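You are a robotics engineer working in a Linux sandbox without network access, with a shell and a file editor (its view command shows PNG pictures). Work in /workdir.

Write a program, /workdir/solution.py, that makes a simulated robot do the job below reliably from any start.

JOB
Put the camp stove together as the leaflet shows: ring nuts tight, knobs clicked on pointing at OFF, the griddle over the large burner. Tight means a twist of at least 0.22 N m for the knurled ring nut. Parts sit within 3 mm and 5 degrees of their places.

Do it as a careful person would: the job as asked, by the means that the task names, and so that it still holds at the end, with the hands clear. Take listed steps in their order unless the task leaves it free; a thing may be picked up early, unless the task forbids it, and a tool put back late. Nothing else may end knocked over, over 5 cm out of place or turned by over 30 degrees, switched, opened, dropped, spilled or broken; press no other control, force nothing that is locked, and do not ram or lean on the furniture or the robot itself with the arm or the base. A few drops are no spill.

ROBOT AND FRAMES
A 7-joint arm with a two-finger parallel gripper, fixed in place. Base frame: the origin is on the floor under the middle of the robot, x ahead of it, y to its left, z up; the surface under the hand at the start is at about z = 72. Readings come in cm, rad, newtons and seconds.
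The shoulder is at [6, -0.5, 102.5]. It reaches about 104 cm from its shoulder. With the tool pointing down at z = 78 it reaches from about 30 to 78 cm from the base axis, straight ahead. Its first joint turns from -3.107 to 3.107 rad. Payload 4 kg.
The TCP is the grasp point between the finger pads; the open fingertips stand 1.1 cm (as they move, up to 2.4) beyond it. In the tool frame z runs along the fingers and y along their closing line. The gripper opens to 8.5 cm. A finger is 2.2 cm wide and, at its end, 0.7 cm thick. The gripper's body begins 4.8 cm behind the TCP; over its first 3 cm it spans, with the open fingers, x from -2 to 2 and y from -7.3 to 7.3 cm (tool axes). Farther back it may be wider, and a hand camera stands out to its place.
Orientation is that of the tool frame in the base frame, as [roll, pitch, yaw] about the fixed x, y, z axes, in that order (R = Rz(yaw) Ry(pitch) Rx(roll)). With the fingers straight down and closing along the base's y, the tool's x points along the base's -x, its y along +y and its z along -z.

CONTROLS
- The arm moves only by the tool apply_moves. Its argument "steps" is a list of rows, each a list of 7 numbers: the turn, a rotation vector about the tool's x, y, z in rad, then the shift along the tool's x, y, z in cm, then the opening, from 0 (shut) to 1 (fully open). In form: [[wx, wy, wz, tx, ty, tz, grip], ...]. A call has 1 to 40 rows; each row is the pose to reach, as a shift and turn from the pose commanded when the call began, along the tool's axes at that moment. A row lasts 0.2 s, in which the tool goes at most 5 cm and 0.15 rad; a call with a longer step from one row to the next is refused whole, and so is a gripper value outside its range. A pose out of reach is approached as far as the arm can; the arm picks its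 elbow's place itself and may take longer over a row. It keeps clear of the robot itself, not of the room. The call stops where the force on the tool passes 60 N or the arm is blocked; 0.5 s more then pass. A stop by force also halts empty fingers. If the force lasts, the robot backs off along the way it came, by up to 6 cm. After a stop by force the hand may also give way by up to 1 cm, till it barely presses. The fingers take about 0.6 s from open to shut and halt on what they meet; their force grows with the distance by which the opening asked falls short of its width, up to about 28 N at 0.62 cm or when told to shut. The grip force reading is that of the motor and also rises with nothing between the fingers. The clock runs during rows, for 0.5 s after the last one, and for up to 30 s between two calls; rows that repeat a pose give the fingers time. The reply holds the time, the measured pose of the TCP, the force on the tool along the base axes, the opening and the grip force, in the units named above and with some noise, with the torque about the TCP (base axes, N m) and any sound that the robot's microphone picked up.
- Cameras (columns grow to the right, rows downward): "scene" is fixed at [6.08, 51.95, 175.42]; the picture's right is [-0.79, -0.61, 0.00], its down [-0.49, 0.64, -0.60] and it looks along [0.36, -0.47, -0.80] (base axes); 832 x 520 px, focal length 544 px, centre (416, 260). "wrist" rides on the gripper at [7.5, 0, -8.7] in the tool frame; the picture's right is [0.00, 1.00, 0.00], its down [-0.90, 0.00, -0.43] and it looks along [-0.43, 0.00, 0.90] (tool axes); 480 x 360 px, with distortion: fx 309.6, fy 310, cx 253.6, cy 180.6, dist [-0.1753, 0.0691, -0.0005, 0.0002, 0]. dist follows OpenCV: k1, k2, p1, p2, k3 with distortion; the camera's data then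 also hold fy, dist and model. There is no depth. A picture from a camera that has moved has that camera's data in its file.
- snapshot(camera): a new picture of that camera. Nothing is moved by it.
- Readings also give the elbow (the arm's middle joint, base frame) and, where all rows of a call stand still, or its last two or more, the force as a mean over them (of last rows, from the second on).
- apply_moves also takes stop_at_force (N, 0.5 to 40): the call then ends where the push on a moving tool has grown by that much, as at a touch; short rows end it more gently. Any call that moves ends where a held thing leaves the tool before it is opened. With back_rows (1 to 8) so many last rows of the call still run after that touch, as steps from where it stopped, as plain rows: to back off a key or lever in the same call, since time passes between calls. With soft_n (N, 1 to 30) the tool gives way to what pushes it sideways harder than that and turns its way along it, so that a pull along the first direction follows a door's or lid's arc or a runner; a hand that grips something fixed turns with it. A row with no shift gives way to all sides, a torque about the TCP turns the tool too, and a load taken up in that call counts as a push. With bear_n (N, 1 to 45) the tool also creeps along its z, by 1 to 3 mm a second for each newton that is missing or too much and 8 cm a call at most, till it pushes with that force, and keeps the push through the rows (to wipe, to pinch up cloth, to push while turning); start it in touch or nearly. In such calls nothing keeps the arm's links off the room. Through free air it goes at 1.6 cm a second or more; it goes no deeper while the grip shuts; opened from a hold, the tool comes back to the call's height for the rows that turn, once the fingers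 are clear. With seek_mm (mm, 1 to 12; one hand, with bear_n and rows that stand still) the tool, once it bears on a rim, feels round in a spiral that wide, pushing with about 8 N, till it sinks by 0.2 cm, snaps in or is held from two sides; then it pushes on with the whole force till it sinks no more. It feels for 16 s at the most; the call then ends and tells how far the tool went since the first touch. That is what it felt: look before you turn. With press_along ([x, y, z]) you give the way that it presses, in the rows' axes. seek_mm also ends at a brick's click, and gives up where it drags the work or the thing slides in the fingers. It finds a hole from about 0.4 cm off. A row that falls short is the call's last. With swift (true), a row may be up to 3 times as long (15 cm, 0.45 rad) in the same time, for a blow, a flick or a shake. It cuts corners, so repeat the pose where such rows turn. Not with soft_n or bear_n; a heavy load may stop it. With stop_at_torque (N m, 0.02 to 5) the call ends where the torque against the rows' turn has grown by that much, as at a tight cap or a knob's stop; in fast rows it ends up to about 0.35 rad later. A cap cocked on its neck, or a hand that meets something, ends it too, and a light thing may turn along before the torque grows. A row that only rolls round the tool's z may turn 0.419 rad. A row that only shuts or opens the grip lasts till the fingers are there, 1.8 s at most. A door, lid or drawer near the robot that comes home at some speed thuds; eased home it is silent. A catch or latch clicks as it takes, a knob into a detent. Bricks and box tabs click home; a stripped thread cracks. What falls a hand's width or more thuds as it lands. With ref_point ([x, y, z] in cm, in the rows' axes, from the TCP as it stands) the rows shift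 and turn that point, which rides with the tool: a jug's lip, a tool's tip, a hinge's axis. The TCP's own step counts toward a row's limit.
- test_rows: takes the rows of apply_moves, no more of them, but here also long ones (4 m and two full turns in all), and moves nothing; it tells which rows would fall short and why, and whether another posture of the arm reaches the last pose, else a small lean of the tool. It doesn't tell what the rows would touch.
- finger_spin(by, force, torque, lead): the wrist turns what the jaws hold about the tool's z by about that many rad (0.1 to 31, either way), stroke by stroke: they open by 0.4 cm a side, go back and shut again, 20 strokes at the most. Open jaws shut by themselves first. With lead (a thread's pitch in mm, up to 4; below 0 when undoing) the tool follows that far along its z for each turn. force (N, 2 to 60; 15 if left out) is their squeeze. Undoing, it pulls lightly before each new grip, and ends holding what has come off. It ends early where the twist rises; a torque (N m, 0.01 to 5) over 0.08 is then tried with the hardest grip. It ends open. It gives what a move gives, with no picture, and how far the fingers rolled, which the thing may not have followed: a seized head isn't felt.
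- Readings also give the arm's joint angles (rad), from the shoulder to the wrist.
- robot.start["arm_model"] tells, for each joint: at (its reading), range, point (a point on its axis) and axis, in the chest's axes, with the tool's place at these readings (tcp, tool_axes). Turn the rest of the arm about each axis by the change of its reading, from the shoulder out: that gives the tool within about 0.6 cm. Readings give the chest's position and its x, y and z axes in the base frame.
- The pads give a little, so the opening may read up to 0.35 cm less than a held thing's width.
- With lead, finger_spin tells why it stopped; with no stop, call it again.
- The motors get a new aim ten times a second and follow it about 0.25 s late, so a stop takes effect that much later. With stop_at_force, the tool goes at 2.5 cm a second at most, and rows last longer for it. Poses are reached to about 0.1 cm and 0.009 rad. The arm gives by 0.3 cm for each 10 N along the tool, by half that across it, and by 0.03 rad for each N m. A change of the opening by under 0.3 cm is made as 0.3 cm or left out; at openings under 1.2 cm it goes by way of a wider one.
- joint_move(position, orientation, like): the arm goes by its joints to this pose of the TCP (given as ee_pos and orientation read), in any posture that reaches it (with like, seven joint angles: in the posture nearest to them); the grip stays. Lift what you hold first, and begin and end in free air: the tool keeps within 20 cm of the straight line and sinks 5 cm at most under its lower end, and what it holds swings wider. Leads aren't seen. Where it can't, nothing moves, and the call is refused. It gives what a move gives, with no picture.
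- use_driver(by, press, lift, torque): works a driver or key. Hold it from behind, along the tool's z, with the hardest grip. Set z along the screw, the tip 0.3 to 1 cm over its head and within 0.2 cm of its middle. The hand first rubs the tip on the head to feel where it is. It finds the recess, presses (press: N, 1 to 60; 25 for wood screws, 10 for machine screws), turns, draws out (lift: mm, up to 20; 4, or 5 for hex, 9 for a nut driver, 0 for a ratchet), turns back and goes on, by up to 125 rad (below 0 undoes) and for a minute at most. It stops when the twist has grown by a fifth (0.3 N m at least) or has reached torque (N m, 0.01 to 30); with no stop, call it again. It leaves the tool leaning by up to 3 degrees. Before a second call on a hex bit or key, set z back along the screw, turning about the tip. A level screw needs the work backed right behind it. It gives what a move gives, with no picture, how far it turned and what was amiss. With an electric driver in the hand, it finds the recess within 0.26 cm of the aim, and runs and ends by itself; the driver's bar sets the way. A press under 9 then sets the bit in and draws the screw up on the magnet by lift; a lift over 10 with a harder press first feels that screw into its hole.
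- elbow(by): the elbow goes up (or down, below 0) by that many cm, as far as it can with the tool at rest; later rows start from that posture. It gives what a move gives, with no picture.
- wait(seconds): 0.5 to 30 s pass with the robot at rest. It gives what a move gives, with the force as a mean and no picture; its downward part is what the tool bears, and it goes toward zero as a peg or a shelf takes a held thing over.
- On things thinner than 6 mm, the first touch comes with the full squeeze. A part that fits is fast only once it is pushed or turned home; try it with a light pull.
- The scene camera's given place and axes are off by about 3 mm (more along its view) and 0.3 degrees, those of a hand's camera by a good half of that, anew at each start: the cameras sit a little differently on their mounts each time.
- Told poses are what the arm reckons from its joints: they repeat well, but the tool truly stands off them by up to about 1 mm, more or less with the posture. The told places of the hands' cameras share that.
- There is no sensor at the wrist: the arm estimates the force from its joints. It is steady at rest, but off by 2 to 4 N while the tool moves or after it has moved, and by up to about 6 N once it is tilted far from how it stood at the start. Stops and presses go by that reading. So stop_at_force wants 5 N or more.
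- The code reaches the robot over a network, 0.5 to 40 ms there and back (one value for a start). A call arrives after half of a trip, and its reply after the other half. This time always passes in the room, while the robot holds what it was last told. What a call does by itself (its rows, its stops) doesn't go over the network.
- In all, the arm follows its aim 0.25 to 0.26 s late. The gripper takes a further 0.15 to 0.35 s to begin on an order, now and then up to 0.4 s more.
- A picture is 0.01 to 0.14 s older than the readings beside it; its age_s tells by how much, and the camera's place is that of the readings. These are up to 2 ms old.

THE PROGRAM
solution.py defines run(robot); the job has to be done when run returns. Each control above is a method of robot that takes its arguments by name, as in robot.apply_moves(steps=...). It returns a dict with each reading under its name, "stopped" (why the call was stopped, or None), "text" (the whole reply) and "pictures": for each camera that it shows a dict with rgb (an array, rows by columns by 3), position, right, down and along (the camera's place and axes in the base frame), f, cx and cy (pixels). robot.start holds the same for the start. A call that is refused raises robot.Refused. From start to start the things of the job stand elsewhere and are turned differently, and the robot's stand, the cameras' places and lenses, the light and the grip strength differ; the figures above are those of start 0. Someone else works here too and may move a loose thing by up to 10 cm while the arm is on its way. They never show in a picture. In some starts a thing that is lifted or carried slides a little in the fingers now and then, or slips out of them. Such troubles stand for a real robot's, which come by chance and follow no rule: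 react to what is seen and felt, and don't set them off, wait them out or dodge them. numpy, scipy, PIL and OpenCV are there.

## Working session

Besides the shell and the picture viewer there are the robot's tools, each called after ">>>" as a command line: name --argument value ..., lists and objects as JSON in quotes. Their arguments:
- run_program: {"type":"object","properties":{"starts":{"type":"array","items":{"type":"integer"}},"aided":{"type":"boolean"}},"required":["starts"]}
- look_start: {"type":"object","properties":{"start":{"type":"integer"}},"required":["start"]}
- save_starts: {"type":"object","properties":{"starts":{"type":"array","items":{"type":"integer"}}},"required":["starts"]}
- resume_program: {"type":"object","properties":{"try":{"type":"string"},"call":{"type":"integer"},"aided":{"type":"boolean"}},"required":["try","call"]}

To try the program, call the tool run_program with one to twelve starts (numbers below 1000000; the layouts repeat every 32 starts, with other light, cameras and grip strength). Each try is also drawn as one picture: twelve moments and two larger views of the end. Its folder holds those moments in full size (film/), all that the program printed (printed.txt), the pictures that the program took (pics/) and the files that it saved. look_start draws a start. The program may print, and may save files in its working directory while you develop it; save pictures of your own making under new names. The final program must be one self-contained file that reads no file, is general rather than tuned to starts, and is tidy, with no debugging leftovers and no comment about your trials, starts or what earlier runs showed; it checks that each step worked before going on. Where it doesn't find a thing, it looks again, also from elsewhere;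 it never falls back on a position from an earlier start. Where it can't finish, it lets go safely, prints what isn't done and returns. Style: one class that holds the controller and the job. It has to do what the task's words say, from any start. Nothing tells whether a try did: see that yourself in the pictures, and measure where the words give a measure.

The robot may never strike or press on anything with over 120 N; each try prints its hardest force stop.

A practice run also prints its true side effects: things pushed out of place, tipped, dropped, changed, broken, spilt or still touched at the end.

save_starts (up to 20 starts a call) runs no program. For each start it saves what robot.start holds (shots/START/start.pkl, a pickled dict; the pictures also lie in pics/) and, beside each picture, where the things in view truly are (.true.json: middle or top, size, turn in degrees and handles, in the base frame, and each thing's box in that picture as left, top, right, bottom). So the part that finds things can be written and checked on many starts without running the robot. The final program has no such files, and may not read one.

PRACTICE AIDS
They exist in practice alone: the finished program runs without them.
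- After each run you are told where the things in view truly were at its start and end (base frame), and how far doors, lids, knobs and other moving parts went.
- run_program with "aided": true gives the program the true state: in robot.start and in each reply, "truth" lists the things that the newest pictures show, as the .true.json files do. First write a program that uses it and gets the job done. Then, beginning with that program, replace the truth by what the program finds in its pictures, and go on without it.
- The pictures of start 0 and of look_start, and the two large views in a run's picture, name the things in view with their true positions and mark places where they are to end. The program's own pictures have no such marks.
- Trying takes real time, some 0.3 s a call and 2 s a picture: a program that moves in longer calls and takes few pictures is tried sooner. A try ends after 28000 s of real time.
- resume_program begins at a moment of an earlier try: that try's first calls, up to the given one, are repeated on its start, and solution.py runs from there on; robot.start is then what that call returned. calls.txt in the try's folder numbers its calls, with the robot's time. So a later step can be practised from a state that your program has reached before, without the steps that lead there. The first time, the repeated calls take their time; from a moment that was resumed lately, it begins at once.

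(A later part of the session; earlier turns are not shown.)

```bash
cd /workdir && for d in runs/041*; do echo == $d; grep -vE "confirm|plan r|hold |find_|survey|gap 0\.[0-9]*$|calibrate|^\[.*\]     [0-9]" $d/log.txt | cut -c1-200; done
```

```text
== runs/041_start158
[   2    7.8]   joint_move [1.18, 0.283, 0.056, 1.223, -0.016, 1.635, 2.014] [1.206, -0.038, 0.061, 1.609, 0.003, 1.168, 0.007] [-0.51 -1.07  2.03]
[  21   32.5]   elbow [-0.058, 0.62, 0.785, 1.011, -0.55, 1.232, 0.298] [-0.25, 0.564, 0.356, 1.002, -0.25, 1.164, 0.14] [ 0.01  0.01 -0.02]
[  45   70.8]   elbow [0.262, 0.679, -0.829, 1.56, 0.375, 1.134, 1.576] [0.487, 0.571, -0.419, 1.567, 0.091, 1.086, 1.82] [ 0.03 -0.01  0.  ]
[  46   70.8] STEP 0 knob
[  50  100.3] OUT OF REACH pick [68.94, 5.77, 82.49] [0.508, 0.838, 0.346, 1.539, 0.405, 0.527, -1.33]
[  50  100.3]   elbow [0.892, 1.105, 1.143, 1.559, -0.867, 0.674, -0.346] [0.508, 0.838, 0.346, 1.539, 0.405, 0.527, -1.33] [ 0.08 -0.02  0.05]
[  58  108.3]   picked w 2.99 [0.81, 0.83] vs plan [ 0.01 -0.    0.  ] [-0.   0.6  0.1] free [ 0.   -0.    0.03] [-0.1  0.   0. ]
[  60  118.0]   elbow [-0.284, 1.241, -1.574, 1.852, 0.808, 1.157, 1.009] [0.031, 0.651, -0.641, 1.866, -0.19, 0.887, 1.988] [-0.05 -0.03  0.  ]
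[  61  118.0]   follow r39 az49 roll1.60 lean[ -1. -31.] m0.71 s0.45 [-0.02 -0.03 -0.01] [ 0.  0. -0.] | m0.00 s0.00 [-0.  0.  0.] [0. 0. 0.]
[  67  124.3]   press 6.0 gap 0.10 xy [-0.02 -0.04] stopped [0.0, 0.3, 3.1]
[  68  125.1]   press 20.0 gap 0.10 xy [0. 0.] no stop [-0.2, 0.6, 3.0]
[  69  125.1]   knob error 0.1 m0.77
[  74  133.9] HEARD snap put_on/click_on/press_down
[  74  133.9]   press 28.0 gap 0.01 xy [0.09 0.06] stopped [0.9, -1.4, 2.0]
[  76  135.6]   seat True m0.77 s1.00 [0.01 0.01 0.  ] [ 0.   0.  -0.8] 
[  76  135.6] STEP 1 knob
[  85  147.9]   picked w 2.91 [0.82, 0.83] vs plan [0.06 0.02 0.02] [ 0.1 -0.   0.5] free [-0.   -0.01 -0.02] [ 0.1 -0.2 -0. ]
[  87  152.8]   follow r39 az38 roll1.24 lean[-0.  0.] m0.86 s0.32 [-0.03  0.01 -0.  ] [0.  0.  0.1] | m0.96 s1.00 [-0.01  0.    0.  ] [0. 0. 0.]
[  91  158.1]   press 6.0 gap 0.13 xy [ 0.02 -0.01] stopped [0.9, 1.6, 2.3]
[  92  158.8]   press 20.0 gap 0.13 xy [0.   0.01] no stop [1.0, 1.4, 2.1]
[  95  160.2]   knob error 0.4 m0.95
[ 100  169.2] HEARD snap put_on/click_on/press_down
[ 100  169.2]   press 28.0 gap 0.01 xy [0.07 0.04] stopped [-0.1, 1.0, 2.4]
[ 104  178.0] OUT OF REACH put_on/sits_at/look_at [36.93, 25.57, 86.65] [0.918, 0.449, 0.267, 1.951, -0.105, 0.742, -1.19]
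[ 104  178.0]   elbow [1.335, 0.56, 0.88, 1.967, -0.522, 0.841, -0.773] [0.918, 0.449, 0.267, 1.951, -0.105, 0.742, -1.19] [0.02 0.03 0.03]
[ 107  183.1]   seat False m0.81 s1.00 [ 0.   -0.02  0.  ] [ 0.   0.  -0.4] | m0.73 s1.00 [-0.02 -0.05  0.  ] [0. 0. 0.] | m0.84 s1.00 [ 0.01 -0.    0.  ] [ 0.   0.  -0.5] 
[ 107  183.1] MISHAP in put_on : the knob is not in its place | ['m0.73 s1.00 [-0.02 -0.05  0.  ] [0. 0. 0.]', 'm0.84 s1.00 [ 0.01 -0.    0.  ] [ 0.   0.  -0.5]']
[ 107  183.1]    last None F [-0.4, 0.0, 0.6] T [0.07, 0.03, 0.06] w 0.0 miss [-0.04  0.02  0.02] [ 0. -0. -0.] q [0.319, 0.508, -0.51, 1.922, 0.283, 0.773, 1.03]
[ 114  200.3]   elbow [-0.52, 0.56, -1.133, 2.023, 0.138, 0.82, 2.243] [-0.134, 0.347, -0.525, 2.035, -0.307, 0.855, 2.709] [-0.03  0.01 -0.01]
[ 117  202.6]   stray hunt knob m0.53 t4 [36.38 25.9  78.36] 
[ 121  217.4]   elbow [1.433, 0.667, 1.164, 1.944, -0.728, 1.037, -0.827] [0.906, 0.436, 0.323, 1.929, -0.194, 0.806, -1.37] [ 0.    0.01 -0.02]
[ 124  226.8]   elbow [-0.393, 0.737, -1.087, 2.004, 0.374, 0.719, 2.049] [0.007, 0.489, -0.426, 2.016, -0.311, 0.712, 2.723] [0.   0.   0.02]
[ 127  229.5]   stray hunt knob m0.53 t5 [36.44 25.98 78.3 ] 
[ 136  244.1] HEARD pop pick
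[ 136  244.1]   picked w 2.96 [0.6, 0.83] vs plan [ 0.08 -0.02  0.  ] [-0. -0. -0.] free [0.08 0.17 0.23] [ 1.  -0.3 -0. ]
[ 138  246.3]   follow r39 az39 roll0.99 lean[ 0. -0.] m0.69 s0.45 [-0.05 -0.09 -0.  ] [ 0.   0.  -0.2] | m0.93 s1.00 [-0.09 -0.13  0.  ] [0. 0. 0.]
[ 142  251.1]   press 6.0 gap 0.63 xy [-0.01 -0.04] stopped [-0.4, 0.0, 0.3]
[ 143  252.4]   press 20.0 gap 0.30 xy [ 0.05 -0.01] no stop [1.2, -1.4, 4.4]
[ 144  252.4]   knob error 0.3 m0.75
[ 149  261.8] HEARD snap put_on/click_on/press_down
[ 149  261.8]   press 28.0 gap 0.02 xy [0.02 0.09] stopped [0.1, 0.4, 3.0]
[ 153  269.7] OUT OF REACH put_on/sits_at/look_at [36.85, 25.5, 86.69] [1.03, 0.461, 0.422, 1.953, -0.208, 0.757, -1.091]
[ 153  269.7]   elbow [1.361, 0.576, 0.925, 1.965, -0.552, 0.862, -0.744] [1.03, 0.461, 0.422, 1.953, -0.208, 0.757, -1.091] [0.03 0.02 0.04]
[ 156  274.7]   seat False m0.83 s1.00 [ 0.01 -0.    0.  ] [0.  0.  0.5] | m0.78 s1.00 [0.02 0.01 0.  ] [ 0.   0.  -0.1] | m0.82 s1.00 [-0.02  0.    0.  ] [ 0.  0. -0.] 
[ 156  274.7] MISHAP in put_on : the knob is not in its place | ['m0.78 s1.00 [0.02 0.01 0.  ] [ 0.   0.  -0.1]', 'm0.82 s1.00 [-0.02  0.    0.  ] [ 0.  0. -0.]']
[ 156  274.7]    last None F [0.8, 0.8, 0.7] T [0.01, 0.11, -0.07] w 0.0 miss [-0.   -0.02  0.03] [ 0.  -0.1  0.1] q [0.421, 0.478, -0.368, 1.93, 0.183, 0.756, 1.126]
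[ 163  292.1]   elbow [-0.457, 0.482, -0.998, 2.033, 0.0, 0.81, 2.389] [0.021, 0.311, -0.318, 2.049, -0.398, 0.878, 2.808] [-0.03 -0.01 -0.02]
[ 166  294.5]   stray hunt knob m0.51 t4 [36.28 25.9  78.36] 
[ 170  309.3]   elbow [1.494, 0.752, 1.307, 1.951, -0.824, 1.119, -0.73] [1.014, 0.449, 0.464, 1.936, -0.271, 0.817, -1.295] [0.02 0.02 0.03]
[ 173  319.1]   elbow [-0.335, 0.667, -0.967, 2.005, 0.218, 0.695, 2.194] [0.305, 0.445, -0.021, 2.028, -0.555, 0.792, 2.962] [ 0.    0.   -0.02]
[ 176  321.8]   stray hunt knob m0.55 t4 [36.28 25.89 78.41] 
[ 184  336.4] HEARD pop pick
[ 185  336.4]   picked w 2.91 [0.69] vs plan [-0.04 -0.08 -0.4 ] [ 3.5 -2.6 -0. ] free [0. 0. 0.] [-0.  0. -0.]
[ 185  336.4]   rest r48 az22 roll-0.64 lean[0. 4.] part tilt 0 cpu 0.3
[ 187  345.1] OUT OF REACH set_down [50.93, 17.67, 78.96] [0.555, 0.77, 0.346, 1.662, -0.387, 0.836, -0.281]
[ 187  345.1]   elbow [0.88, 0.932, 0.93, 1.676, -0.874, 1.073, 0.106] [0.555, 0.77, 0.346, 1.662, -0.387, 0.836, -0.281] [0.02 0.   0.04]
[ 189  349.8]   press 6.0 gap -0.08 xy [-0.03 -0.  ] stopped [-0.6, 0.6, 2.9]
[ 195  361.5]   elbow [0.698, 0.59, 0.702, 1.583, -0.415, 1.129, -1.115] [0.438, 0.529, 0.278, 1.573, -0.164, 1.07, -1.335] [ 0.02 -0.02  0.05]
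[ 198  370.2]   elbow [-0.593, 0.639, -0.965, 1.798, 0.155, 0.885, 2.194] [-0.218, 0.464, -0.353, 1.81, -0.309, 0.915, 2.628] [-0.02  0.   -0.01]
[ 201  372.5]   stray hunt knob m0.57 t4 [50.78 17.76 73.11] 
[ 205  387.2]   elbow [0.944, 0.874, 1.023, 1.71, -0.845, 1.072, -0.859] [0.62, 0.689, 0.424, 1.698, -0.367, 0.836, -1.255] [-0.02  0.02  0.01]
[ 208  397.9]   elbow [-0.471, 0.878, -0.862, 1.785, 0.349, 0.696, 2.108] [0.005, 0.677, -0.075, 1.806, -0.536, 0.749, 2.889] [ 0.01 -0.02  0.03]
[ 211  401.3]   stray hunt knob m0.64 t0 [50.78 17.81 73.02] 
[ 213  411.3] OUT OF REACH pick [50.8, 17.83, 84.05] [0.667, 0.665, 0.457, 1.691, -0.368, 0.869, -0.485]
[ 213  411.3]   elbow [0.909, 0.777, 0.883, 1.702, -0.7, 1.007, -0.204] [0.667, 0.665, 0.457, 1.691, -0.368, 0.869, -0.485] [ 0.03 -0.01  0.03]
[ 221  420.3]   picked w 2.91 [0.78, 0.8] vs plan [ 0.08 -0.03  0.  ] [-0.1  0.  -1.4] free [0.01 0.02 0.05] [-0.6  0.   0. ]
[ 223  426.3]   follow r39 az39 roll1.27 lean[ 0. -0.] m0.85 s0.32 [-0.11 -0.13 -0.01] [ 0.   0.  -0.2] | m0.94 s1.00 [-0.13 -0.15  0.  ] [0. 0. 0.]
[ 227  432.2]   press 6.0 gap -0.05 xy [ 0.03 -0.07] stopped [-1.1, 0.4, 1.7]
[ 228  432.9]   press 20.0 gap 0.07 xy [0.   0.01] no stop [0.5, -1.4, -0.7]
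[ 229  432.9]   knob error 0.4 m0.77
[ 234  441.7] HEARD snap put_on/click_on/press_down
[ 234  441.7]   press 28.0 gap 0.03 xy [-0.04  0.1 ] stopped [-1.7, 1.2, 4.8]
[ 236  443.4]   seat True m0.84 s1.00 [ 0.05 -0.03  0.  ] [0.  0.  0.4] 
[ 237  445.8] END fitted 2 cpu 61
== runs/041_start165
[   2    8.9]   joint_move [0.731, 0.22, -0.136, 1.309, 0.03, 1.614, 2.278] [0.784, -0.035, -0.049, 1.606, -0.003, 1.171, 0.003] [1.07 1.21 2.04]
[  41   67.5] STEP 0 knob
[  50   94.9]   picked w 3.0 [0.61, 0.61] vs plan [0.09 0.07 0.  ] [-0.1 -2.3 -1.1] free [ 0.   -0.04 -0.03] [-1.  -0.   0.1]
[  52  102.9]   follow r47 az71 roll-1.99 lean[ -3. -31.] m0.61 s0.56 [ 0.02 -0.05 -0.01] [0.  0.  0.3] | m0.00 s0.00 [0. 0. 0.] [ 0.  0. -0.]
[  56  108.5]   press 6.0 gap 0.13 xy [0.04 0.03] stopped [-1.5, -1.2, 3.8]
[  57  109.2]   press 20.0 gap 0.13 xy [0.   0.01] no stop [-1.4, -1.1, 3.8]
[  58  109.2]   knob error 0.0 m0.74
[  63  118.1] HEARD snap put_on/click_on/press_down
[  63  118.1]   press 28.0 gap 0.02 xy [-0.01  0.03] stopped [-3.2, -1.5, 3.4]
[  65  119.8]   seat True m0.65 s1.00 [0.03 0.01 0.  ] [0. 0. 1.] 
[  65  119.8] STEP 1 knob
[  67  132.9]   joint_move [1.564, 0.665, 0.173, 0.749, -2.789, -2.053, 1.098] [1.278, -0.038, 0.028, 1.611, -0.003, 1.166, 0.003] [-1.76 -5.41  1.98]
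[  76  144.2]   picked w 3.0 [0.75, 0.79] vs plan [ 0.01 -0.12 -0.  ] [-0.   0.1  0.2] free [-0.03  0.05 -0.13] [-0.4  0.   0. ]
[  78  149.4]   follow r43 az60 roll-1.06 lean[-0.  0.] m0.64 s0.41 [-0.02  0.03 -0.  ] [0.  0.  0.1] | m0.96 s1.00 [-0.02  0.    0.  ] [ 0.  0. -0.]
[  86  157.0]   press 6.0 gap 0.11 xy [0.   0.02] stopped [-0.2, 1.2, 0.7]
[  87  157.7]   press 20.0 gap 0.11 xy [ 0.   -0.01] no stop [0.0, 1.2, 0.7]
[  90  159.0]   knob error -0.3 m0.66
[  95  168.8] HEARD snap put_on/click_on/press_down
[  95  168.8]   press 28.0 gap 0.02 xy [0.07 0.07] stopped [-0.8, 0.4, 1.3]
[ 101  177.0]   seat False m0.77 s1.00 [0.05 0.01 0.  ] [0. 0. 0.] | m0.74 s1.00 [-0.03 -0.03  0.  ] [0.  0.  1.3] | m0.76 s1.00 [ 0.   -0.01  0.  ] [ 0.  0. -0.] 
[ 101  177.0] MISHAP in put_on : the knob is not in its place | ['m0.74 s1.00 [-0.03 -0.03  0.  ] [0.  0.  1.3]', 'm0.76 s1.00 [ 0.   -0.01  0.  ] [ 0.  0. -0.]']
[ 101  177.0]    last None F [0.3, 1.1, -0.5] T [-0.07, 0.21, 0.03] w 0.0 miss [-0.01 -0.01  0.06] [ 0.  -0.2 -0.1] q [0.641, 0.578, -0.536, 1.808, 0.33, 0.836, 1.0]
[ 108  194.1]   elbow [-0.035, 0.541, -0.953, 1.932, 0.049, 0.836, 2.316] [0.305, 0.394, -0.436, 1.944, -0.309, 0.874, 2.674] [-0.02  0.02 -0.01]
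[ 111  196.4]   stray hunt knob m0.53 t5 [28.68 37.06 78.38] 
[ 115  211.2]   elbow [1.573, 0.616, 0.883, 1.824, -0.571, 0.983, -1.026] [1.283, 0.511, 0.421, 1.813, -0.267, 0.876, -1.316] [0.01 0.01 0.03]
[ 118  221.0]   elbow [0.028, 0.742, -0.995, 1.897, 0.309, 0.75, 2.098] [0.565, 0.508, -0.14, 1.916, -0.471, 0.799, 2.84] [0.02 0.02 0.  ]
[ 121  223.6]   stray hunt knob m0.47 t178 [28.66 37.01 76.3 ] 
[ 148  280.7] STOP apply_moves stopped in row 11: the arm was blocked (arm near the robot's body); the commanded pose is now the measured one w 8.48 F [1.7, 0.9, -2.3]
[ 148  280.7] MISHAP in find/sweep : a move was stopped: stopped in row 11: the arm was blocked (arm near the robot's body); the commanded pose is now the measured one | []
[ 148  280.7]    last stopped in row 11: the arm was blocked (arm near the robot's body); the commanded pose is now the measured one F [1.7, 0.9, -2.3] T [0.21, 0.42, 0.05] w 8.48 miss [-0.77  1.31 -0
[ 190  363.2]   elbow [0.176, 0.7, -0.932, 1.677, 0.188, 0.929, 2.161] [0.506, 0.538, -0.356, 1.689, -0.272, 0.946, 2.569] [ 0.02  0.01 -0.03]
[ 193  365.5]   stray hunt knob m0.56 t4 [28.66 37.09 78.46] 
[ 197  380.3]   elbow [1.559, 0.607, 0.859, 1.82, -0.555, 0.976, -1.042] [1.236, 0.504, 0.353, 1.812, -0.229, 0.867, -1.353] [ 0.   -0.05 -0.04]
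[ 200  389.6]   elbow [0.003, 0.778, -1.051, 1.888, 0.374, 0.773, 2.044] [0.365, 0.548, -0.426, 1.902, -0.271, 0.756, 2.651] [ 0.01 -0.01  0.04]
[ 203  392.3]   stray hunt knob m0.56 t5 [28.6  37.07 78.31] 
[ 212  408.1] HEARD pop pick
[ 212  408.1]   picked w 3.05 [0.46, 0.62] vs plan [-0.05 -0.13 -0.02] [ 0.  -0.   0.5] free [0.1  0.1  0.13] [ 0.7 -0.9  0.1]
[ 214  410.3]   follow r43 az57 roll0.82 lean[0. 0.] m0.81 s0.38 [ 0.01  0.02 -0.01] [0.  0.  0.1] | m0.92 s1.00 [0.03 0.01 0.  ] [ 0.  0. -0.]
[ 218  415.2]   press 6.0 gap 0.55 xy [-0.03 -0.1 ] stopped [0.7, -0.7, 0.0]
[ 219  416.4]   press 20.0 gap 0.45 xy [-0.01 -0.04] no stop [-0.8, -4.2, 8.0]
[ 220  416.4]   knob error 0.2 m0.84
[ 226  427.2] HEARD snap put_on/click_on/press_down
[ 226  427.2]   press 28.0 gap 0.01 xy [ 0.04 -0.02] stopped [1.2, 0.1, 1.1]
[ 228  429.0]   seat True m0.77 s1.00 [0.03 0.   0.  ] [ 0.   0.  -0.5] 
[ 229  431.3] END fitted 2 cpu 83
== runs/041_start167
[   2    9.1]   joint_move [0.136, 0.321, -0.557, 1.22, 0.168, 1.644, 2.485] [0.276, -0.03, -0.222, 1.6, -0.007, 1.169, 0.009] [-0.66 -0.39  2.02]
[  35   90.3]   elbow [0.393, 0.482, -0.742, 2.1, 0.166, 0.316, 0.515] [0.695, 0.391, -0.325, 2.11, -0.478, 0.351, 1.129] [0.   0.   0.05]
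[  40   96.7] STEP 0 knob
[  49  122.0]   picked w 2.92 [0.9, 0.9] vs plan [-0.04 -0.09 -0.01] [ 0.1 -0.2  0.1] free [-0.    0.    0.04] [0. 0. 0.]
[  51  128.6]   follow r43 az73 roll1.57 lean[  0. -31.] m0.78 s0.34 [-0.03 -0.03  0.  ] [0.  0.  0.1] | m0.00 s0.00 [-0.  0.  0.] [0. 0. 0.]
[  55  134.2]   press 6.0 gap 0.09 xy [-0.02 -0.  ] stopped [-0.7, -0.8, 2.5]
[  56  134.9]   press 20.0 gap 0.09 xy [0. 0.] no stop [-0.6, -1.1, 2.5]
[  57  134.9]   knob error -0.3 m0.98
[  62  143.5] HEARD snap put_on/click_on/press_down
[  62  143.5]   press 28.0 gap 0.01 xy [ 0.02 -0.01] stopped [4.1, -1.2, 2.6]
[  64  145.2]   seat True m0.98 s1.00 [0.05 0.02 0.  ] [0. 0. 0.] TRUE d[0.15 0.05 0.01] tilt 0 yaw -47.0/43
[  64  145.2] STEP 1 knob
[  73  156.4]   picked w 2.92 [0.84, 0.93] vs plan [-0.01 -0.   -0.  ] [-0.  -0.1  0.4] free [ 0.    0.04 -0.1 ] [-0.9 -0.5  0. ]
[  75  164.2]   follow r39 az69 roll-1.76 lean[-0.  0.] m0.79 s0.38 [-0.02 -0.02 -0.01] [0.  0.  0.1] | m0.94 s1.00 [-0.    0.01  0.  ] [0. 0. 0.]
[  79  169.7]   press 6.0 gap 0.14 xy [ 0.03 -0.04] stopped [0.4, -2.3, 3.0]
[  80  170.4]   press 20.0 gap 0.14 xy [0.01 0.01] no stop [0.5, -2.3, 2.9]
[  83  171.7]   knob error 0.5 m0.99
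[  88  180.9] HEARD snap put_on/click_on/press_down
[  88  180.9]   press 28.0 gap -0.00 xy [-0.05 -0.  ] stopped [0.6, -1.8, 2.0]
[  94  189.3]   seat False m0.97 s1.00 [ 0.01 -0.02  0.  ] [0. 0. 0.] | m0.96 s0.87 [ 0.   -0.02  0.  ] [0.  0.  0.8] | m0.97 s0.96 [-0.01 -0.    0.  ] [ 0.   0.  -0.7] 
[  94  189.3] MISHAP in put_on : the knob is not in its place | ['m0.96 s0.87 [ 0.   -0.02  0.  ] [0.  0.  0.8]', 'm0.97 s0.96 [-0.01 -0.    0.  ] [ 0.   0.  -0.7]']
[  94  189.3]    last None F [-0.5, -1.5, 0.2] T [0.31, -0.09, 0.04] w 0.0 miss [ 0.   -0.05  0.03] [-0.2 -0.  -0. ] q [0.984, 0.443, -0.213, 1.963, 0.072, 0.73, 1.234]
[ 101  206.1]   elbow [0.017, 0.438, -0.935, 2.054, -0.072, 0.805, 2.473] [0.302, 0.328, -0.532, 2.065, -0.318, 0.843, 2.731] [-0.06  0.04 -0.03]
[ 104  208.4]   stray hunt knob m0.62 t3 [21.51 35.9  78.42] 
[ 110  234.0]   elbow [0.017, 0.77, -1.157, 2.023, 0.449, 0.735, 1.97] [0.752, 0.435, -0.017, 2.049, -0.565, 0.789, 2.983] [-0.01  0.01  0.02]
[ 113  236.6]   stray hunt knob m0.64 t2 [21.5  35.94 78.45] TRUE d[-5.29  5.86 -0.12] tilt 0 yaw -47.0/5
[ 121  250.7] HEARD pop pick
[ 122  250.7]   picked w 2.92 [0.75] vs plan [-0.08  0.04 -0.32] [ 6.7 -2.1 -0. ] free [0. 0. 0.] [ 0.  0. -0.]
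[ 122  250.7]   rest r44 az40 roll-0.17 lean[0. 7.] part tilt 0 cpu 0.4
[ 124  258.7] OUT OF REACH set_down [40.05, 28.45, 78.89] [0.897, 0.742, 0.34, 1.737, -0.332, 0.84, 0.138]
[ 124  258.7]   elbow [1.21, 0.883, 0.88, 1.751, -0.768, 1.033, 0.518] [0.897, 0.742, 0.34, 1.737, -0.332, 0.84, 0.138] [0.   0.06 0.02]
[ 126  263.3]   press 6.0 gap -0.02 xy [-0.04 -0.02] no stop [-0.1, -3.6, 4.7]
[ 132  274.8]   elbow [1.091, 0.518, 0.775, 1.73, -0.414, 1.07, -1.079] [0.829, 0.449, 0.374, 1.724, -0.195, 1.007, -1.288] [-0.05 -0.07 -0.03]
[ 135  283.0]   elbow [-0.291, 0.511, -0.855, 1.918, -0.031, 0.843, 2.391] [-0.075, 0.419, -0.527, 1.927, -0.257, 0.867, 2.615] [-0.05  0.01 -0.03]
[ 138  286.0]   stray hunt knob m0.72 t0 [39.62 28.27 73.02] 
[ 140  298.6]   elbow [1.698, 0.763, 0.925, 2.072, -0.354, 0.452, -1.004] [1.272, 0.599, 0.278, 2.058, 0.614, 0.508, -1.937] [ 0.03 -0.01  0.05]
[ 145  313.5]   elbow [-0.325, 0.974, -1.121, 1.92, 0.693, 0.731, 1.799] [0.094, 0.658, -0.365, 1.937, -0.314, 0.618, 2.731] [ 0.04 -0.03  0.01]
[ 148  317.1]   stray hunt knob m0.75 t0 [39.64 28.26 73.02] 
[ 157  332.3]   picked w 3.0 [0.8, 0.88] vs plan [-0.06  0.01 -0.  ] [0.1 0.1 0.8] free [-0.   -0.03 -0.1 ] [ 1.1  0.1 -0. ]
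[ 159  336.6]   follow r39 az65 roll1.19 lean[-0. -0.] m0.91 s0.37 [-0.   -0.06 -0.  ] [ 0.   0.  -0.1] | m0.99 s1.00 [-0.02 -0.04  0.  ] [0. 0. 0.]
[ 163  341.7]   press 6.0 gap 0.24 xy [ 0.07 -0.04] stopped [2.5, -2.0, 0.4]
[ 164  342.4]   press 20.0 gap 0.19 xy [ 0.03 -0.02] no stop [3.8, -1.9, 2.6]
[ 165  342.4]   knob error 0.1 m0.98
[ 170  352.0] HEARD snap put_on/click_on/press_down
[ 170  352.0]   press 28.0 gap 0.01 xy [-0.03  0.09] stopped [0.4, -1.8, 3.1]
[ 172  353.7]   seat True m0.98 s1.00 [0.02 0.   0.  ] [0.  0.  0.4] 
[ 173  356.0] END fitted 2 cpu 79
```

```bash
cd /workdir && cat t35.py 2>/dev/null || cat tools/t35.py; sed -n '/^\[ 127/,/^\[ 156/p' runs/041_start158/log.txt | cut -c1-220
```

```text
exec(open('/workdir/tools/h.py').read())
run=sys.argv[1]; ims=[]
for n in map(int,sys.argv[2].split(',')):
    n=max(k for k in metas(run) if k<=n); v=load(run,n); j=v.job
    for at in SPINDLES[:int(os.environ.get('N',1))]:
        seat=j.stove@shift(*at,0.3)@turn(z=PI/2); f=fit_pointer(v,seat)
        print(n,at,round(f.match,2),(inverse(seat)@f.pose)[:3,3],round(math.degrees(yaw_of(inverse(seat)@f.pose)),1))
        im=show(v,[placed(seat,KNOB.outline),placed(j.stove,STOVE_ARROWS)],4); u=(project(v,carry(seat,UP))*4).astype(int)
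        im=cv2.copyMakeBorder(im,250,250,250,250,0)
        if 0<u[0]<1920 and 0<u[1]<1440: ims.append(label(im[u[1]:u[1]+500,u[0]:u[0]+500],str(n)))
mont(ims,'/workdir/tmp/a.png',3,1)
[ 127  229.5]   stray hunt knob m0.53 t5 [36.44 25.98 78.3 ] 
[ 127  229.5]   plan r40 az40 roll1.10 lean[-0. -0.] room 0.88 cpu 0.2
[ 129  235.9]   confirm m0.77 s1.00 [-0.06 -0.09  0.  ] [ 0.   0.  -0.4] 
[ 129  235.9]   plan r40 az40 roll1.10 lean[-0.  0.] room 0.88 cpu 0.2
[ 131  238.0]   confirm m0.79 s1.00 [-0.1  -0.04  0.  ] [0.  0.  0.2] 
[ 136  244.1] HEARD pop pick
[ 136  244.1]   picked w 2.96 [0.6, 0.83] vs plan [ 0.08 -0.02  0.  ] [-0. -0. -0.] free [0.08 0.17 0.23] [ 1.  -0.3 -0. ]
[ 138  246.3]   hold SLID m0.26 | m0.76 | m0.72 [-0.07 -0.07 -0.71] [ 0.1 -0.9 -0.3] w 2.96 
[ 138  246.3]   follow r39 az39 roll0.99 lean[ 0. -0.] m0.69 s0.45 [-0.05 -0.09 -0.  ] [ 0.   0.  -0.2] | m0.93 s1.00 [-0.09 -0.13  0.  ] [0. 0. 0.]
[ 140  247.8]   hold  m0.82 | m0.82 | m0.73 [-0.  0.  0.] [-0.   0.   0.2] w 2.96 
[ 142  251.1]   press 6.0 gap 0.63 xy [-0.01 -0.04] stopped [-0.4, 0.0, 0.3]
[ 143  252.4]   press 20.0 gap 0.30 xy [ 0.05 -0.01] no stop [1.2, -1.4, 4.4]
[ 144  252.4]   hold SLID m0.68 | m0.82 | m0.75 [-0.06 -0.07  0.15] [-7.   6.8 -0.3] w 2.96 
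[ 144  252.4]   knob error 0.3 m0.75
[ 149  261.8] HEARD snap put_on/click_on/press_down
[ 149  261.8]   press 28.0 gap 0.02 xy [0.02 0.09] stopped [0.1, 0.4, 3.0]
[ 153  269.7] OUT OF REACH put_on/sits_at/look_at [36.85, 25.5, 86.69] [1.03, 0.461, 0.422, 1.953, -0.208, 0.757, -1.091]
[ 153  269.7]   elbow [1.361, 0.576, 0.925, 1.965, -0.552, 0.862, -0.744] [1.03, 0.461, 0.422, 1.953, -0.208, 0.757, -1.091] [0.03 0.02 0.04]
[ 156  274.7]   seat False m0.83 s1.00 [ 0.01 -0.    0.  ] [0.  0.  0.5] | m0.78 s1.00 [0.02 0.01 0.  ] [ 0.   0.  -0.1] | m0.82 s1.00 [-0.02  0.    0.  ] [ 0.  0. -0.] 
```

```bash
cd /workdir && N=2 python3 tools/t35.py 041_start158 144,151,154,156,236
```

```text
144 (-4.0, -7.7) 0.8 [-0.02  0.08  0.  ] -0.2
144 (4.0, -7.7) 0.73 [-0.    0.06  0.  ] 2.1
151 (-4.0, -7.7) 0.76 [-0.03  0.08  0.  ] -0.1
151 (4.0, -7.7) 0.84 [-0.13  0.07  0.  ] -9.0
154 (-4.0, -7.7) 0.0 [-0.32 -0.32  0.  ] -34.4
154 (4.0, -7.7) 0.69 [-0.13  0.07  0.  ] -7.0
156 (-4.0, -7.7) 0.73 [0.   0.08 0.  ] -0.2
156 (4.0, -7.7) 0.82 [-0.15  0.1   0.  ] -11.5
236 (-4.0, -7.7) 0.74 [-0.03  0.1   0.  ] -0.2
236 (4.0, -7.7) 0.85 [-0.18  0.1   0.  ] 0.7
```

View /workdir/tmp/a.png

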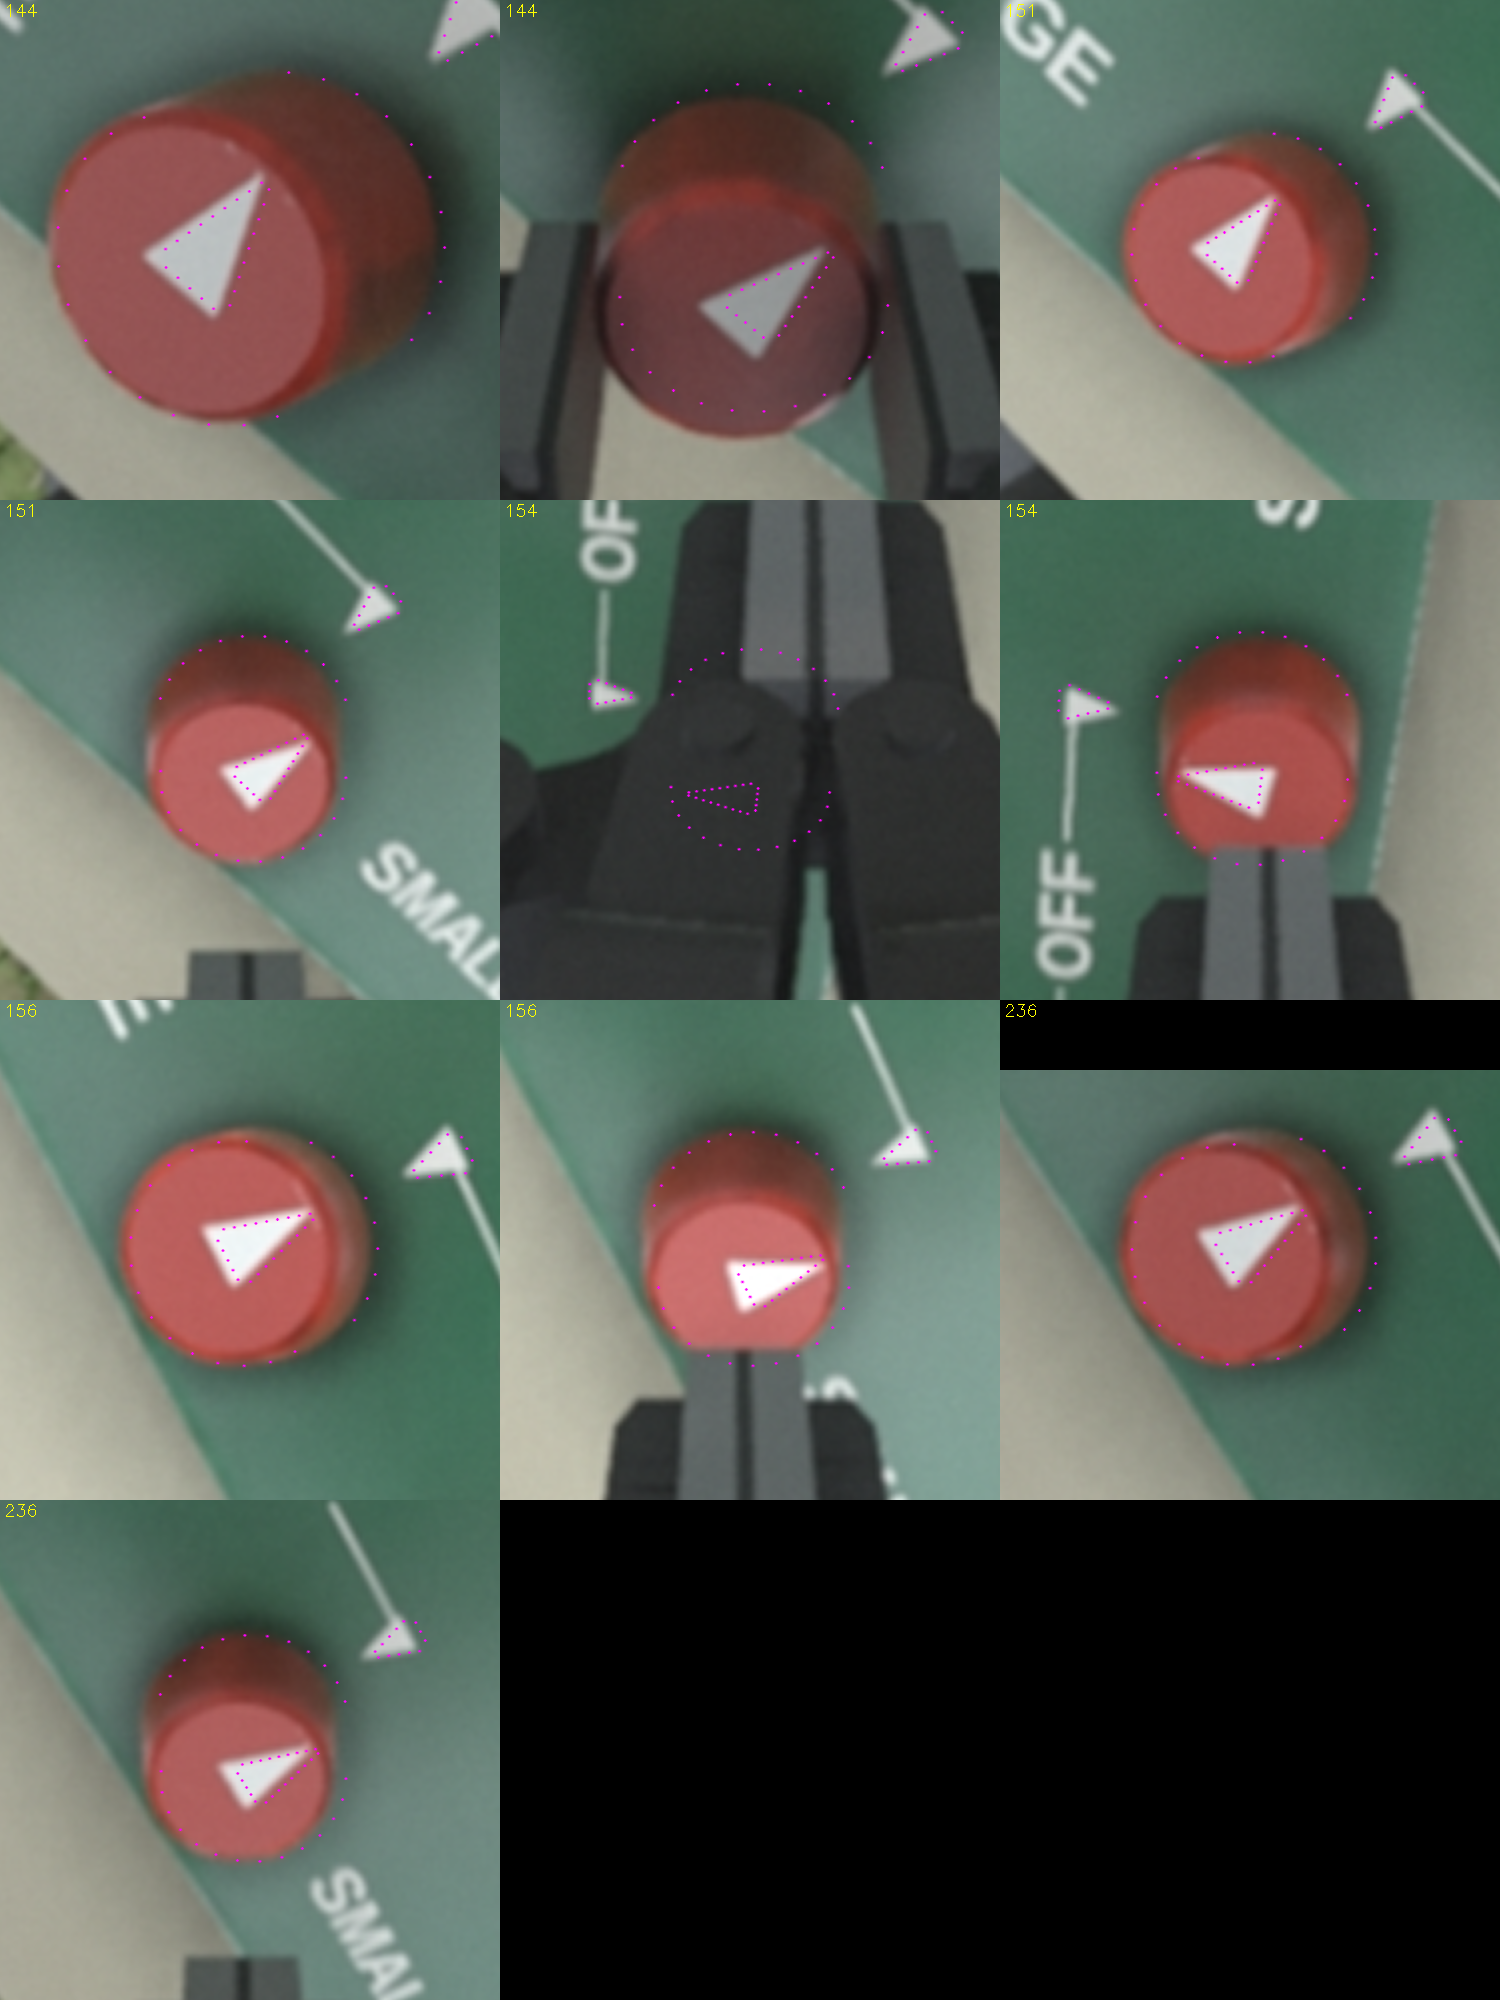

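```bash
cd /workdir && cat src/32_strays.py && cat src/40_space.py
```

```text
def colour_share(views, masks, points, poses):
    """For each pose, the share of the visible points that lies on the masks; small if few are visible."""
    points = points @ poses[:, :3, :3].transpose(0, 2, 1) + poses[:, None, :3, 3]
    totals = sum(sample(np.dstack([mask * view.clear, view.clear]), project(view, points)).mean(1)
                 for view, mask in zip(views, masks))
    return totals[:, 0] / np.maximum(totals[:, 1], 1.7)


def varied(poses, count, distance, angle):
    """The first few of the poses that differ from each other in their place or their axis."""
    chosen = []
    while len(poses) and len(chosen) < count:
        chosen.append(poses[0])
        change = np.linalg.norm(poses[:, :3, 2:] - poses[0, :3, 2:], axis=1)
        poses = poses[(change > (angle, distance)).any(1)]
    return np.array(chosen).reshape(-1, 4, 4)


def likely_poses(views, masks, kind, place):
    """Poses of a part's middle that suit the masks and the edges, from a narrowing random search."""
    rng, small = np.random.default_rng(0), kind.radius < 3
    body, face = placed(inverse(kind.middle), kind.body), carry(inverse(kind.middle), kind.face[::len(kind.face) // 8])
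    shell = body[::3, :4] * (1, 1, 1, 0)

    def support(poses, blur):
        share = colour_share(views, [cv2.dilate(mask, np.ones((2 * blur - 1,) * 2)) for mask in masks], face, poses)
        return share * (small or tilt_of(poses) < 0.7) * (lowest(poses, shell) > TABLE_Z - 0.6)

    pool = []
    for _ in range(12):
        places = rng.normal(place[:2], 7.0 if small else 3.5, (25000, 2))
        poses = nudges(np.c_[places, np.zeros(25000), rng.normal(0, 1.3 if small else 0.25, (25000, 3)) * (1, 1, 0)])
        poses[:, 2, 3] = TABLE_Z + 12 * rng.random(25000) ** 2 - lowest(poses, shell)
        pool.append(poses[support(poses, 5) > rng.uniform(0.4, 0.9, 25000)])
    poses = np.concatenate(pool)[:25000]
    for blur, spread in ((4, 0.0), (3, 0.45), (2, 0.3), (2, 0.2), (1, 0.12)):
        if len(poses):
            if spread:
                steps = rng.normal(0, spread, (len(poses) * 40, 6)) * (1, 1, 1, *[1.2 / kind.radius] * 2, 0)
                poses = np.concatenate([poses, np.repeat(poses, 40, axis=0) @ nudges(steps)])
            score = agreement(views, body[::len(body) // 50], poses, blur) * support(poses, blur) ** 2
            poses = varied(poses[np.argsort(-score)[:np.sum(score > 0)]], 250, 0.8, 0.45)
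    return poses


def fit_tumbled(views, kind, pose):
    """Fits a part near a pose, whichever way its axis points."""
    found = fit(views, placed(inverse(kind.middle), kind.body), pose @ kind.middle, (0.4, 0.4, 0.4, 0.15, 0.15, 0))
    found.pose = found.pose @ inverse(kind.middle)
    return found


def fit_resting(views, kind, rest, place):
    """Fits a part that lies in a resting posture with its middle over a place on the floor."""
    outline, headed = placed(rest, kind.body), abs(rest[2, 2]) < 0.99
    poses = poses_around(shift(*place), (0, 0.9, 0.3), (1, 0.9, 0.3), (5, PI * headed, PI / 12))
    found = fit(views, outline, ranked(views, outline[::2], poses, 2)[0], (0.5, 0.5, 0, 0, 0, 0.2 * headed))
    found.pose, found.match = found.pose @ rest, found.match + 0.04
    return found


def hunt(views, kind, place, table_colour, others):
    """Finds a fallen part near a place, in any posture and at any height; others are known to be there too."""
    masks = [np.float32(has_colour(view.rgb + 1, table_colour * (1, 1, 1.08), kind.colour)) for view in views]
    rivals = [other for other in others if other.kind.family != 'shield' and other.kind.colour == kind.colour]
    unexplained = [SimpleNamespace(**{**vars(view), 'clear': np.ones_like(view.clear)}) for view in views]
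    for view, other in itertools.product(unexplained, rivals):
        blank_out(view, carry(other.pose, other.kind.body[:, :3]))
    poses = likely_poses(views, [mask * (0.7 + 0.3 * view.clear) for mask, view in zip(masks, unexplained)], kind, place)
    fits = []
    for spot in distinct(poses, 1.3 * kind.radius, 3):
        here = [pose for pose in poses if apart(pose, spot) < kind.radius][:6]
        here += [spot @ turn(x=PI) @ shift(z=z) for z in (-0.35, 0.0, 0.35) if kind.radius < 3]
        fits += [fit_tumbled(views, kind, pose @ inverse(kind.middle)) for pose in here]
        floor = DECK_Z if spot[2, 3] > DECK_Z - 1 else TABLE_Z
        fits += [fit_resting(views, kind, rest, (*spot[:2, 3], floor)) for rest in kind.rests]
    masks = [cv2.dilate(mask, np.ones((3, 3))) for mask in masks]
    for found in fits:
        gaps = [np.linalg.norm((found.pose @ kind.middle - other.pose @ other.kind.middle)[:3, 3]) for other in rivals]
        sunk = carry(found.pose, kind.body[:, :3])[:, 2].min() < TABLE_Z - 0.3
        found.match *= colour_share(views, masks, kind.face, found.pose[None])[0] * (min(gaps, default=9) > 1 and not sunk)
    return max(fits, key=lambda found: found.match, default=None)


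# ------------------------------------------------------------------ reach and paths

SHOULDER = np.array([6.0, 0.0, 102.5])
UPPER_ARM, FOREARM, WRIST_TO_TCP = 42.08, 31.43, 30.95
LONGEST_SPAN, MOST_BEND, MOST_ROLL = 72.3, 1.95, 2.45


def tool_pose(yaw, pitch=0.0, lean=0.0):
    """Fingers down, the camera's side toward yaw; pitch swings the tips to that side, lean across it."""
    return turn(z=yaw) @ turn(y=-pitch) @ turn(x=PI + lean)


def camera_pose(distance, slant, bearing, spin=0.0):
    """The tool pose whose camera looks at the origin, slanted toward a bearing and spun about its gaze."""
    eye = turn(z=bearing) @ turn(y=slant) @ turn(z=spin) @ shift(z=distance)
    return eye @ tool_pose(0.0, CAMERA_SLANT) @ shift(*-CAMERA_IN_HAND)


def azimuth_of(points):
    return np.arctan2(points[..., 1] - SHOULDER[1], points[..., 0] - SHOULDER[0])


def around_arm(radius, azimuth, z):
    return np.array([SHOULDER[0] + radius * math.cos(azimuth), SHOULDER[1] + radius * math.sin(azimuth), z])


def wrist_of(poses):
    """The wrist's place relative to the shoulder."""
    return poses[..., :3, 3] - WRIST_TO_TCP * poses[..., :3, 2] - SHOULDER


def roll_of(poses):
    """The tool's yaw relative to the direction in which the arm reaches out."""
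    yaw = np.arctan2(poses[..., 1, 0] + poses[..., 0, 1], poses[..., 0, 0] - poses[..., 1, 1])
    return wrap(yaw - azimuth_of(poses[..., :3, 3]))


def reach_margin(poses):
    """Roughly how many cm the tool poses lie inside the arm's reach."""
    wrist = wrist_of(poses)
    span, outward = np.linalg.norm(wrist, axis=-1), np.hypot(wrist[..., 0], wrist[..., 1])
    fold = np.clip((FOREARM ** 2 + span ** 2 - UPPER_ARM ** 2) / (2 * FOREARM * span), -1, 1)
    rise = np.arctan2(wrist[..., 2], outward) - np.arccos(fold)
    axis = poses[..., :3, 2]
    ahead = (wrist[..., :2] * axis[..., :2]).sum(-1) / outward
    aside = np.abs(wrist[..., 0] * axis[..., 1] - wrist[..., 1] * axis[..., 0]) / outward
    along = np.cos(rise) * ahead + np.sin(rise) * axis[..., 2]
    inward = np.sin(rise) * ahead - np.cos(rise) * axis[..., 2]
    return np.min([LONGEST_SPAN - span, span - 25.0, outward - 14.0,
                   20 * (MOST_BEND - np.arccos(np.clip(along, -1, 1))),
                   20 * (inward + 0.05 - np.minimum(1.5 * aside, 0.3)),
                   10 * (MOST_ROLL - np.abs(roll_of(poses)))], axis=0)


def within_reach(poses):
    """The poses, drawn in toward the arm where they lie too far out."""
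    poses, wrist = np.array(poses), wrist_of(poses)
    outward = np.hypot(wrist[..., 0], wrist[..., 1])
    excess = np.maximum(outward - np.sqrt(np.maximum(LONGEST_SPAN ** 2 - wrist[..., 2] ** 2, 0)), 0)
    poses[..., :2, 3] -= wrist[..., :2] * (excess / outward)[..., None]
    return poses


def to_polar(pose):
    """Radius, azimuth, height and roll of a tool pose, and its lean about two axes."""
    place, roll = pose[:3, 3], roll_of(pose)
    lean = rotvec_of(turn(z=-roll - azimuth_of(place)) @ pose @ turn(x=PI))
    return np.array([np.hypot(*(place - SHOULDER)[:2]), azimuth_of(place), place[2], roll, *lean[:2]])


def swing(start, end):
    """The path between two polar poses, as a function of shares from 0 to 1."""
    def path(shares):
        return within_reach(np.array([
            standing(*around_arm(radius, azimuth, z), azimuth + roll) @ turn(lean_x, lean_y) @ turn(x=PI)
            for radius, azimuth, z, roll, lean_x, lean_y in start + np.outer(shares, end - start)]))
    return path


def straight(start, end):
    """The straight path between two poses, as a function of shares from 0 to 1."""
    move = inverse(start) @ end
    step = np.r_[move[:3, 3], rotvec_of(move)]
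    return lambda shares: np.array([start @ nudge(share * step) for share in shares])


def paced(path, stride):
    """Poses along a path, one for each row of a move, with a gentle start and stop."""
    shares = np.linspace(0, 1, 41)
    poses = path(shares)
    moves = inverse(poses[:-1]) @ poses[1:]
    rows = np.maximum(np.linalg.norm(moves[:, :3, 3], axis=1) / stride,
                      Rotation.from_matrix(moves[:, :3, :3]).magnitude() / 0.135)
    rows = np.r_[0, np.cumsum(rows + 1e-9)]
    speeds = np.zeros(0)
    while speeds.sum() < rows[-1]:
        count = np.arange(len(speeds) + 1) + 1
        speeds = np.minimum(np.minimum(count, count[::-1]) / 3, 1)
    return path(np.interp(np.cumsum(speeds) / speeds.sum() * rows[-1], rows, shares))


# ------------------------------------------------------------------ clearance
# Obstacles are boxes and tubes; the hand and what it holds are sets of spheres.

def box(pose, half_x, half_y, bottom, top):
    return SimpleNamespace(pose=pose @ shift(z=(bottom + top) / 2), half=(half_x, half_y, (top - bottom) / 2))


def tube(pose, outer, top, inner=None):
    """An upright tube; without an inner radius it is solid."""
    middle = 0.0 if inner is None else (inner + outer) / 2
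    return SimpleNamespace(pose=pose @ shift(z=top / 2), middle=middle, half=(outer - middle, top / 2))


def solids_of(kind, pose):
    if kind.family == 'shield':
        return [box(pose, kind.radius, 0.4, 0.0, kind.height)]
    if kind is BOWL:
        return [tube(pose, kind.radius, kind.height, 3.7), tube(pose, 3.8, 0.3)]
    if kind is SUPPORT:
        prongs = [box(pose @ turn(z=k * PI / 2) @ shift(4.15), 1.05, 0.25, 0.0, kind.height) for k in range(4)]
        return [tube(pose, kind.radius, 1.55, 4.45), *prongs]
    if kind is GRIDDLE:
        ears = [box(pose @ shift(x), 0.3, 1.6, 0.0, kind.height) for x in (-5.2, 5.2)]
        return [tube(pose, kind.radius, 1.1), *ears]
    return [tube(pose, kind.radius, kind.height)]


def deck_solids(stove):
    """The shield channels and the spindles."""
    return [box(stove @ shift(y=8.7), 13.1, 0.7, 0.0, 1.8),
            *(box(stove @ shift(x, 1.9), 0.7, 6.1, 0.0, 1.8) for x in (-14.0, 14.0)),
            *(tube(stove @ shift(*at), 0.7, 1.4) for at in SPINDLES)]


def near(solids, pose):
    """The solids that a hand working at the pose could touch."""
    return [solid for solid in solids if apart(solid.pose, pose) < 30 + max(solid.half)]


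def overlap(part, other):
    return apart(part.pose, other.pose) < 0.7 * (part.kind.radius + other.kind.radius)


def hand_spheres(width):
    """Rows of x, y, z and radius in the tool frame."""
    tip, gap = fingertip(width), width / 2
    half = []
    for depth in (0.4, 1.1, 1.9, 2.7, 3.5):
        radius = 0.38 + 0.09 * depth
        half += [(side * (1.1 - radius), gap + radius, tip - depth, radius) for side in (-1, 0, 1)]
    fold = 0.8 - 0.094 * width
    knuckle = np.array([gap + 2.1, tip - 6.0])
    crank = np.array([2.7 + 3.15 * math.cos(fold), -9.2 + 3.15 * math.sin(fold)])
    for x in (-0.6, 0.6):
        half += [(x, gap + 1.3, tip - 4.6, 1.0), (x, *knuckle, 1.35), (x, 1.6, -6.4, 1.5)]
    half += [(0, *crank, 1.6), (0, *(knuckle + crank) / 2, 1.7), (0, 3.6, -6.4, 1.9),
             (0, 2.4, -8.6, 2.2), (0, 0.6, -11.0, 3.4), (5.7, 2.3, -16.3, 3.8),
             *((x, y, -8.8, 0.55) for x, y in ((-4.85, 0.4), (-4.85, 1.15), (-4.0, 1.15), (-3.1, 1.15))),
             *((-4.3, 0.6, z, 1.2) for z in (-9.7, -11.0, -12.3, -13.6))]
    middle = [(8.3, 0, -10.0, 2.8), (0, 0, -14.0, 4.2), *((0, 0, z, 4.9) for z in (-18, -21.5, -25, -28.5, -32))]
    return np.vstack([half, np.array(half) * (1, -1, 1, 1), middle])


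def part_spheres(kind, pose):
    """Points all over a part at a pose, as spheres of no size."""
    if kind.family == 'shield':
        points = np.outer(np.linspace(-kind.radius, kind.radius, 17), (1, 0, 0))
    else:
        inner = [circle(kind.radius * share, 0.0)[::4, :3] for share in (0.1, 0.5)]
        points = np.vstack([np.unique(kind.body[:, :3], axis=0)[::2], *inner])
    return np.c_[carry(pose, points), np.zeros(len(points))]


def clearance(poses, spheres, solids):
    """For each tool pose, the least distance of the spheres from the solids, up to 5 cm."""
    points = spheres[:, :3] @ np.swapaxes(poses[..., :3, :3], -1, -2) + poses[..., None, :3, 3]
    least = np.full(poses.shape[:-2], 5.0)
    for solid in solids:
        local = np.abs(carry(inverse(solid.pose), points))
        if len(solid.half) == 2:
            local = np.stack([np.abs(np.hypot(local[..., 0], local[..., 1]) - solid.middle), local[..., 2]], -1)
        beyond = local - solid.half
        distance = np.linalg.norm(np.maximum(beyond, 0), axis=-1) + np.minimum(beyond.max(-1), 0)
        least = np.minimum(least, (distance - spheres[:, 3]).min(-1))
    return least


def backed(poses, distances):
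    """Each tool pose drawn back along its own axis by each of the distances."""
    return within_reach(poses[..., None, :, :] @ np.array([shift(z=-d) for d in distances]))


def lifted(poses, heights):
    """Each tool pose raised by each of the heights."""
    return within_reach(np.array([shift(z=h) for h in heights]) @ poses[..., None, :, :])


def lowest(poses, spheres):
    """For each tool pose, the height of the spheres' lowest point."""
    return (poses[..., 2, :3] @ spheres[:, :3].T - spheres[:, 3]).min(-1) + poses[..., 2, 3]


def pose_costs(poses, opening, solids, floor):
    """How awkward it is to reach, and to leave, each tool pose; infinite where it can't be done."""
    margin, hand = reach_margin(poses), hand_spheres(opening)
    costs = np.full(len(poses), np.inf)
    usable = (margin >= 0) & (lowest(poses, hand) > floor)
    if usable.any():
        ways = np.concatenate([backed(poses[usable], (0, 1.5, 3.5, 6, 9)), lifted(poses[usable], (3, 7, 11))], 1)
        room = clearance(ways, hand, solids).min(1)
        costs[usable] = np.where(room > 0.25, 3 * np.maximum(1.6 - room, 0) ** 2, np.inf)
    return costs + 0.05 * np.maximum(3 - margin, 0) ** 2 + 0.05 * roll_of(poses) ** 2
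```

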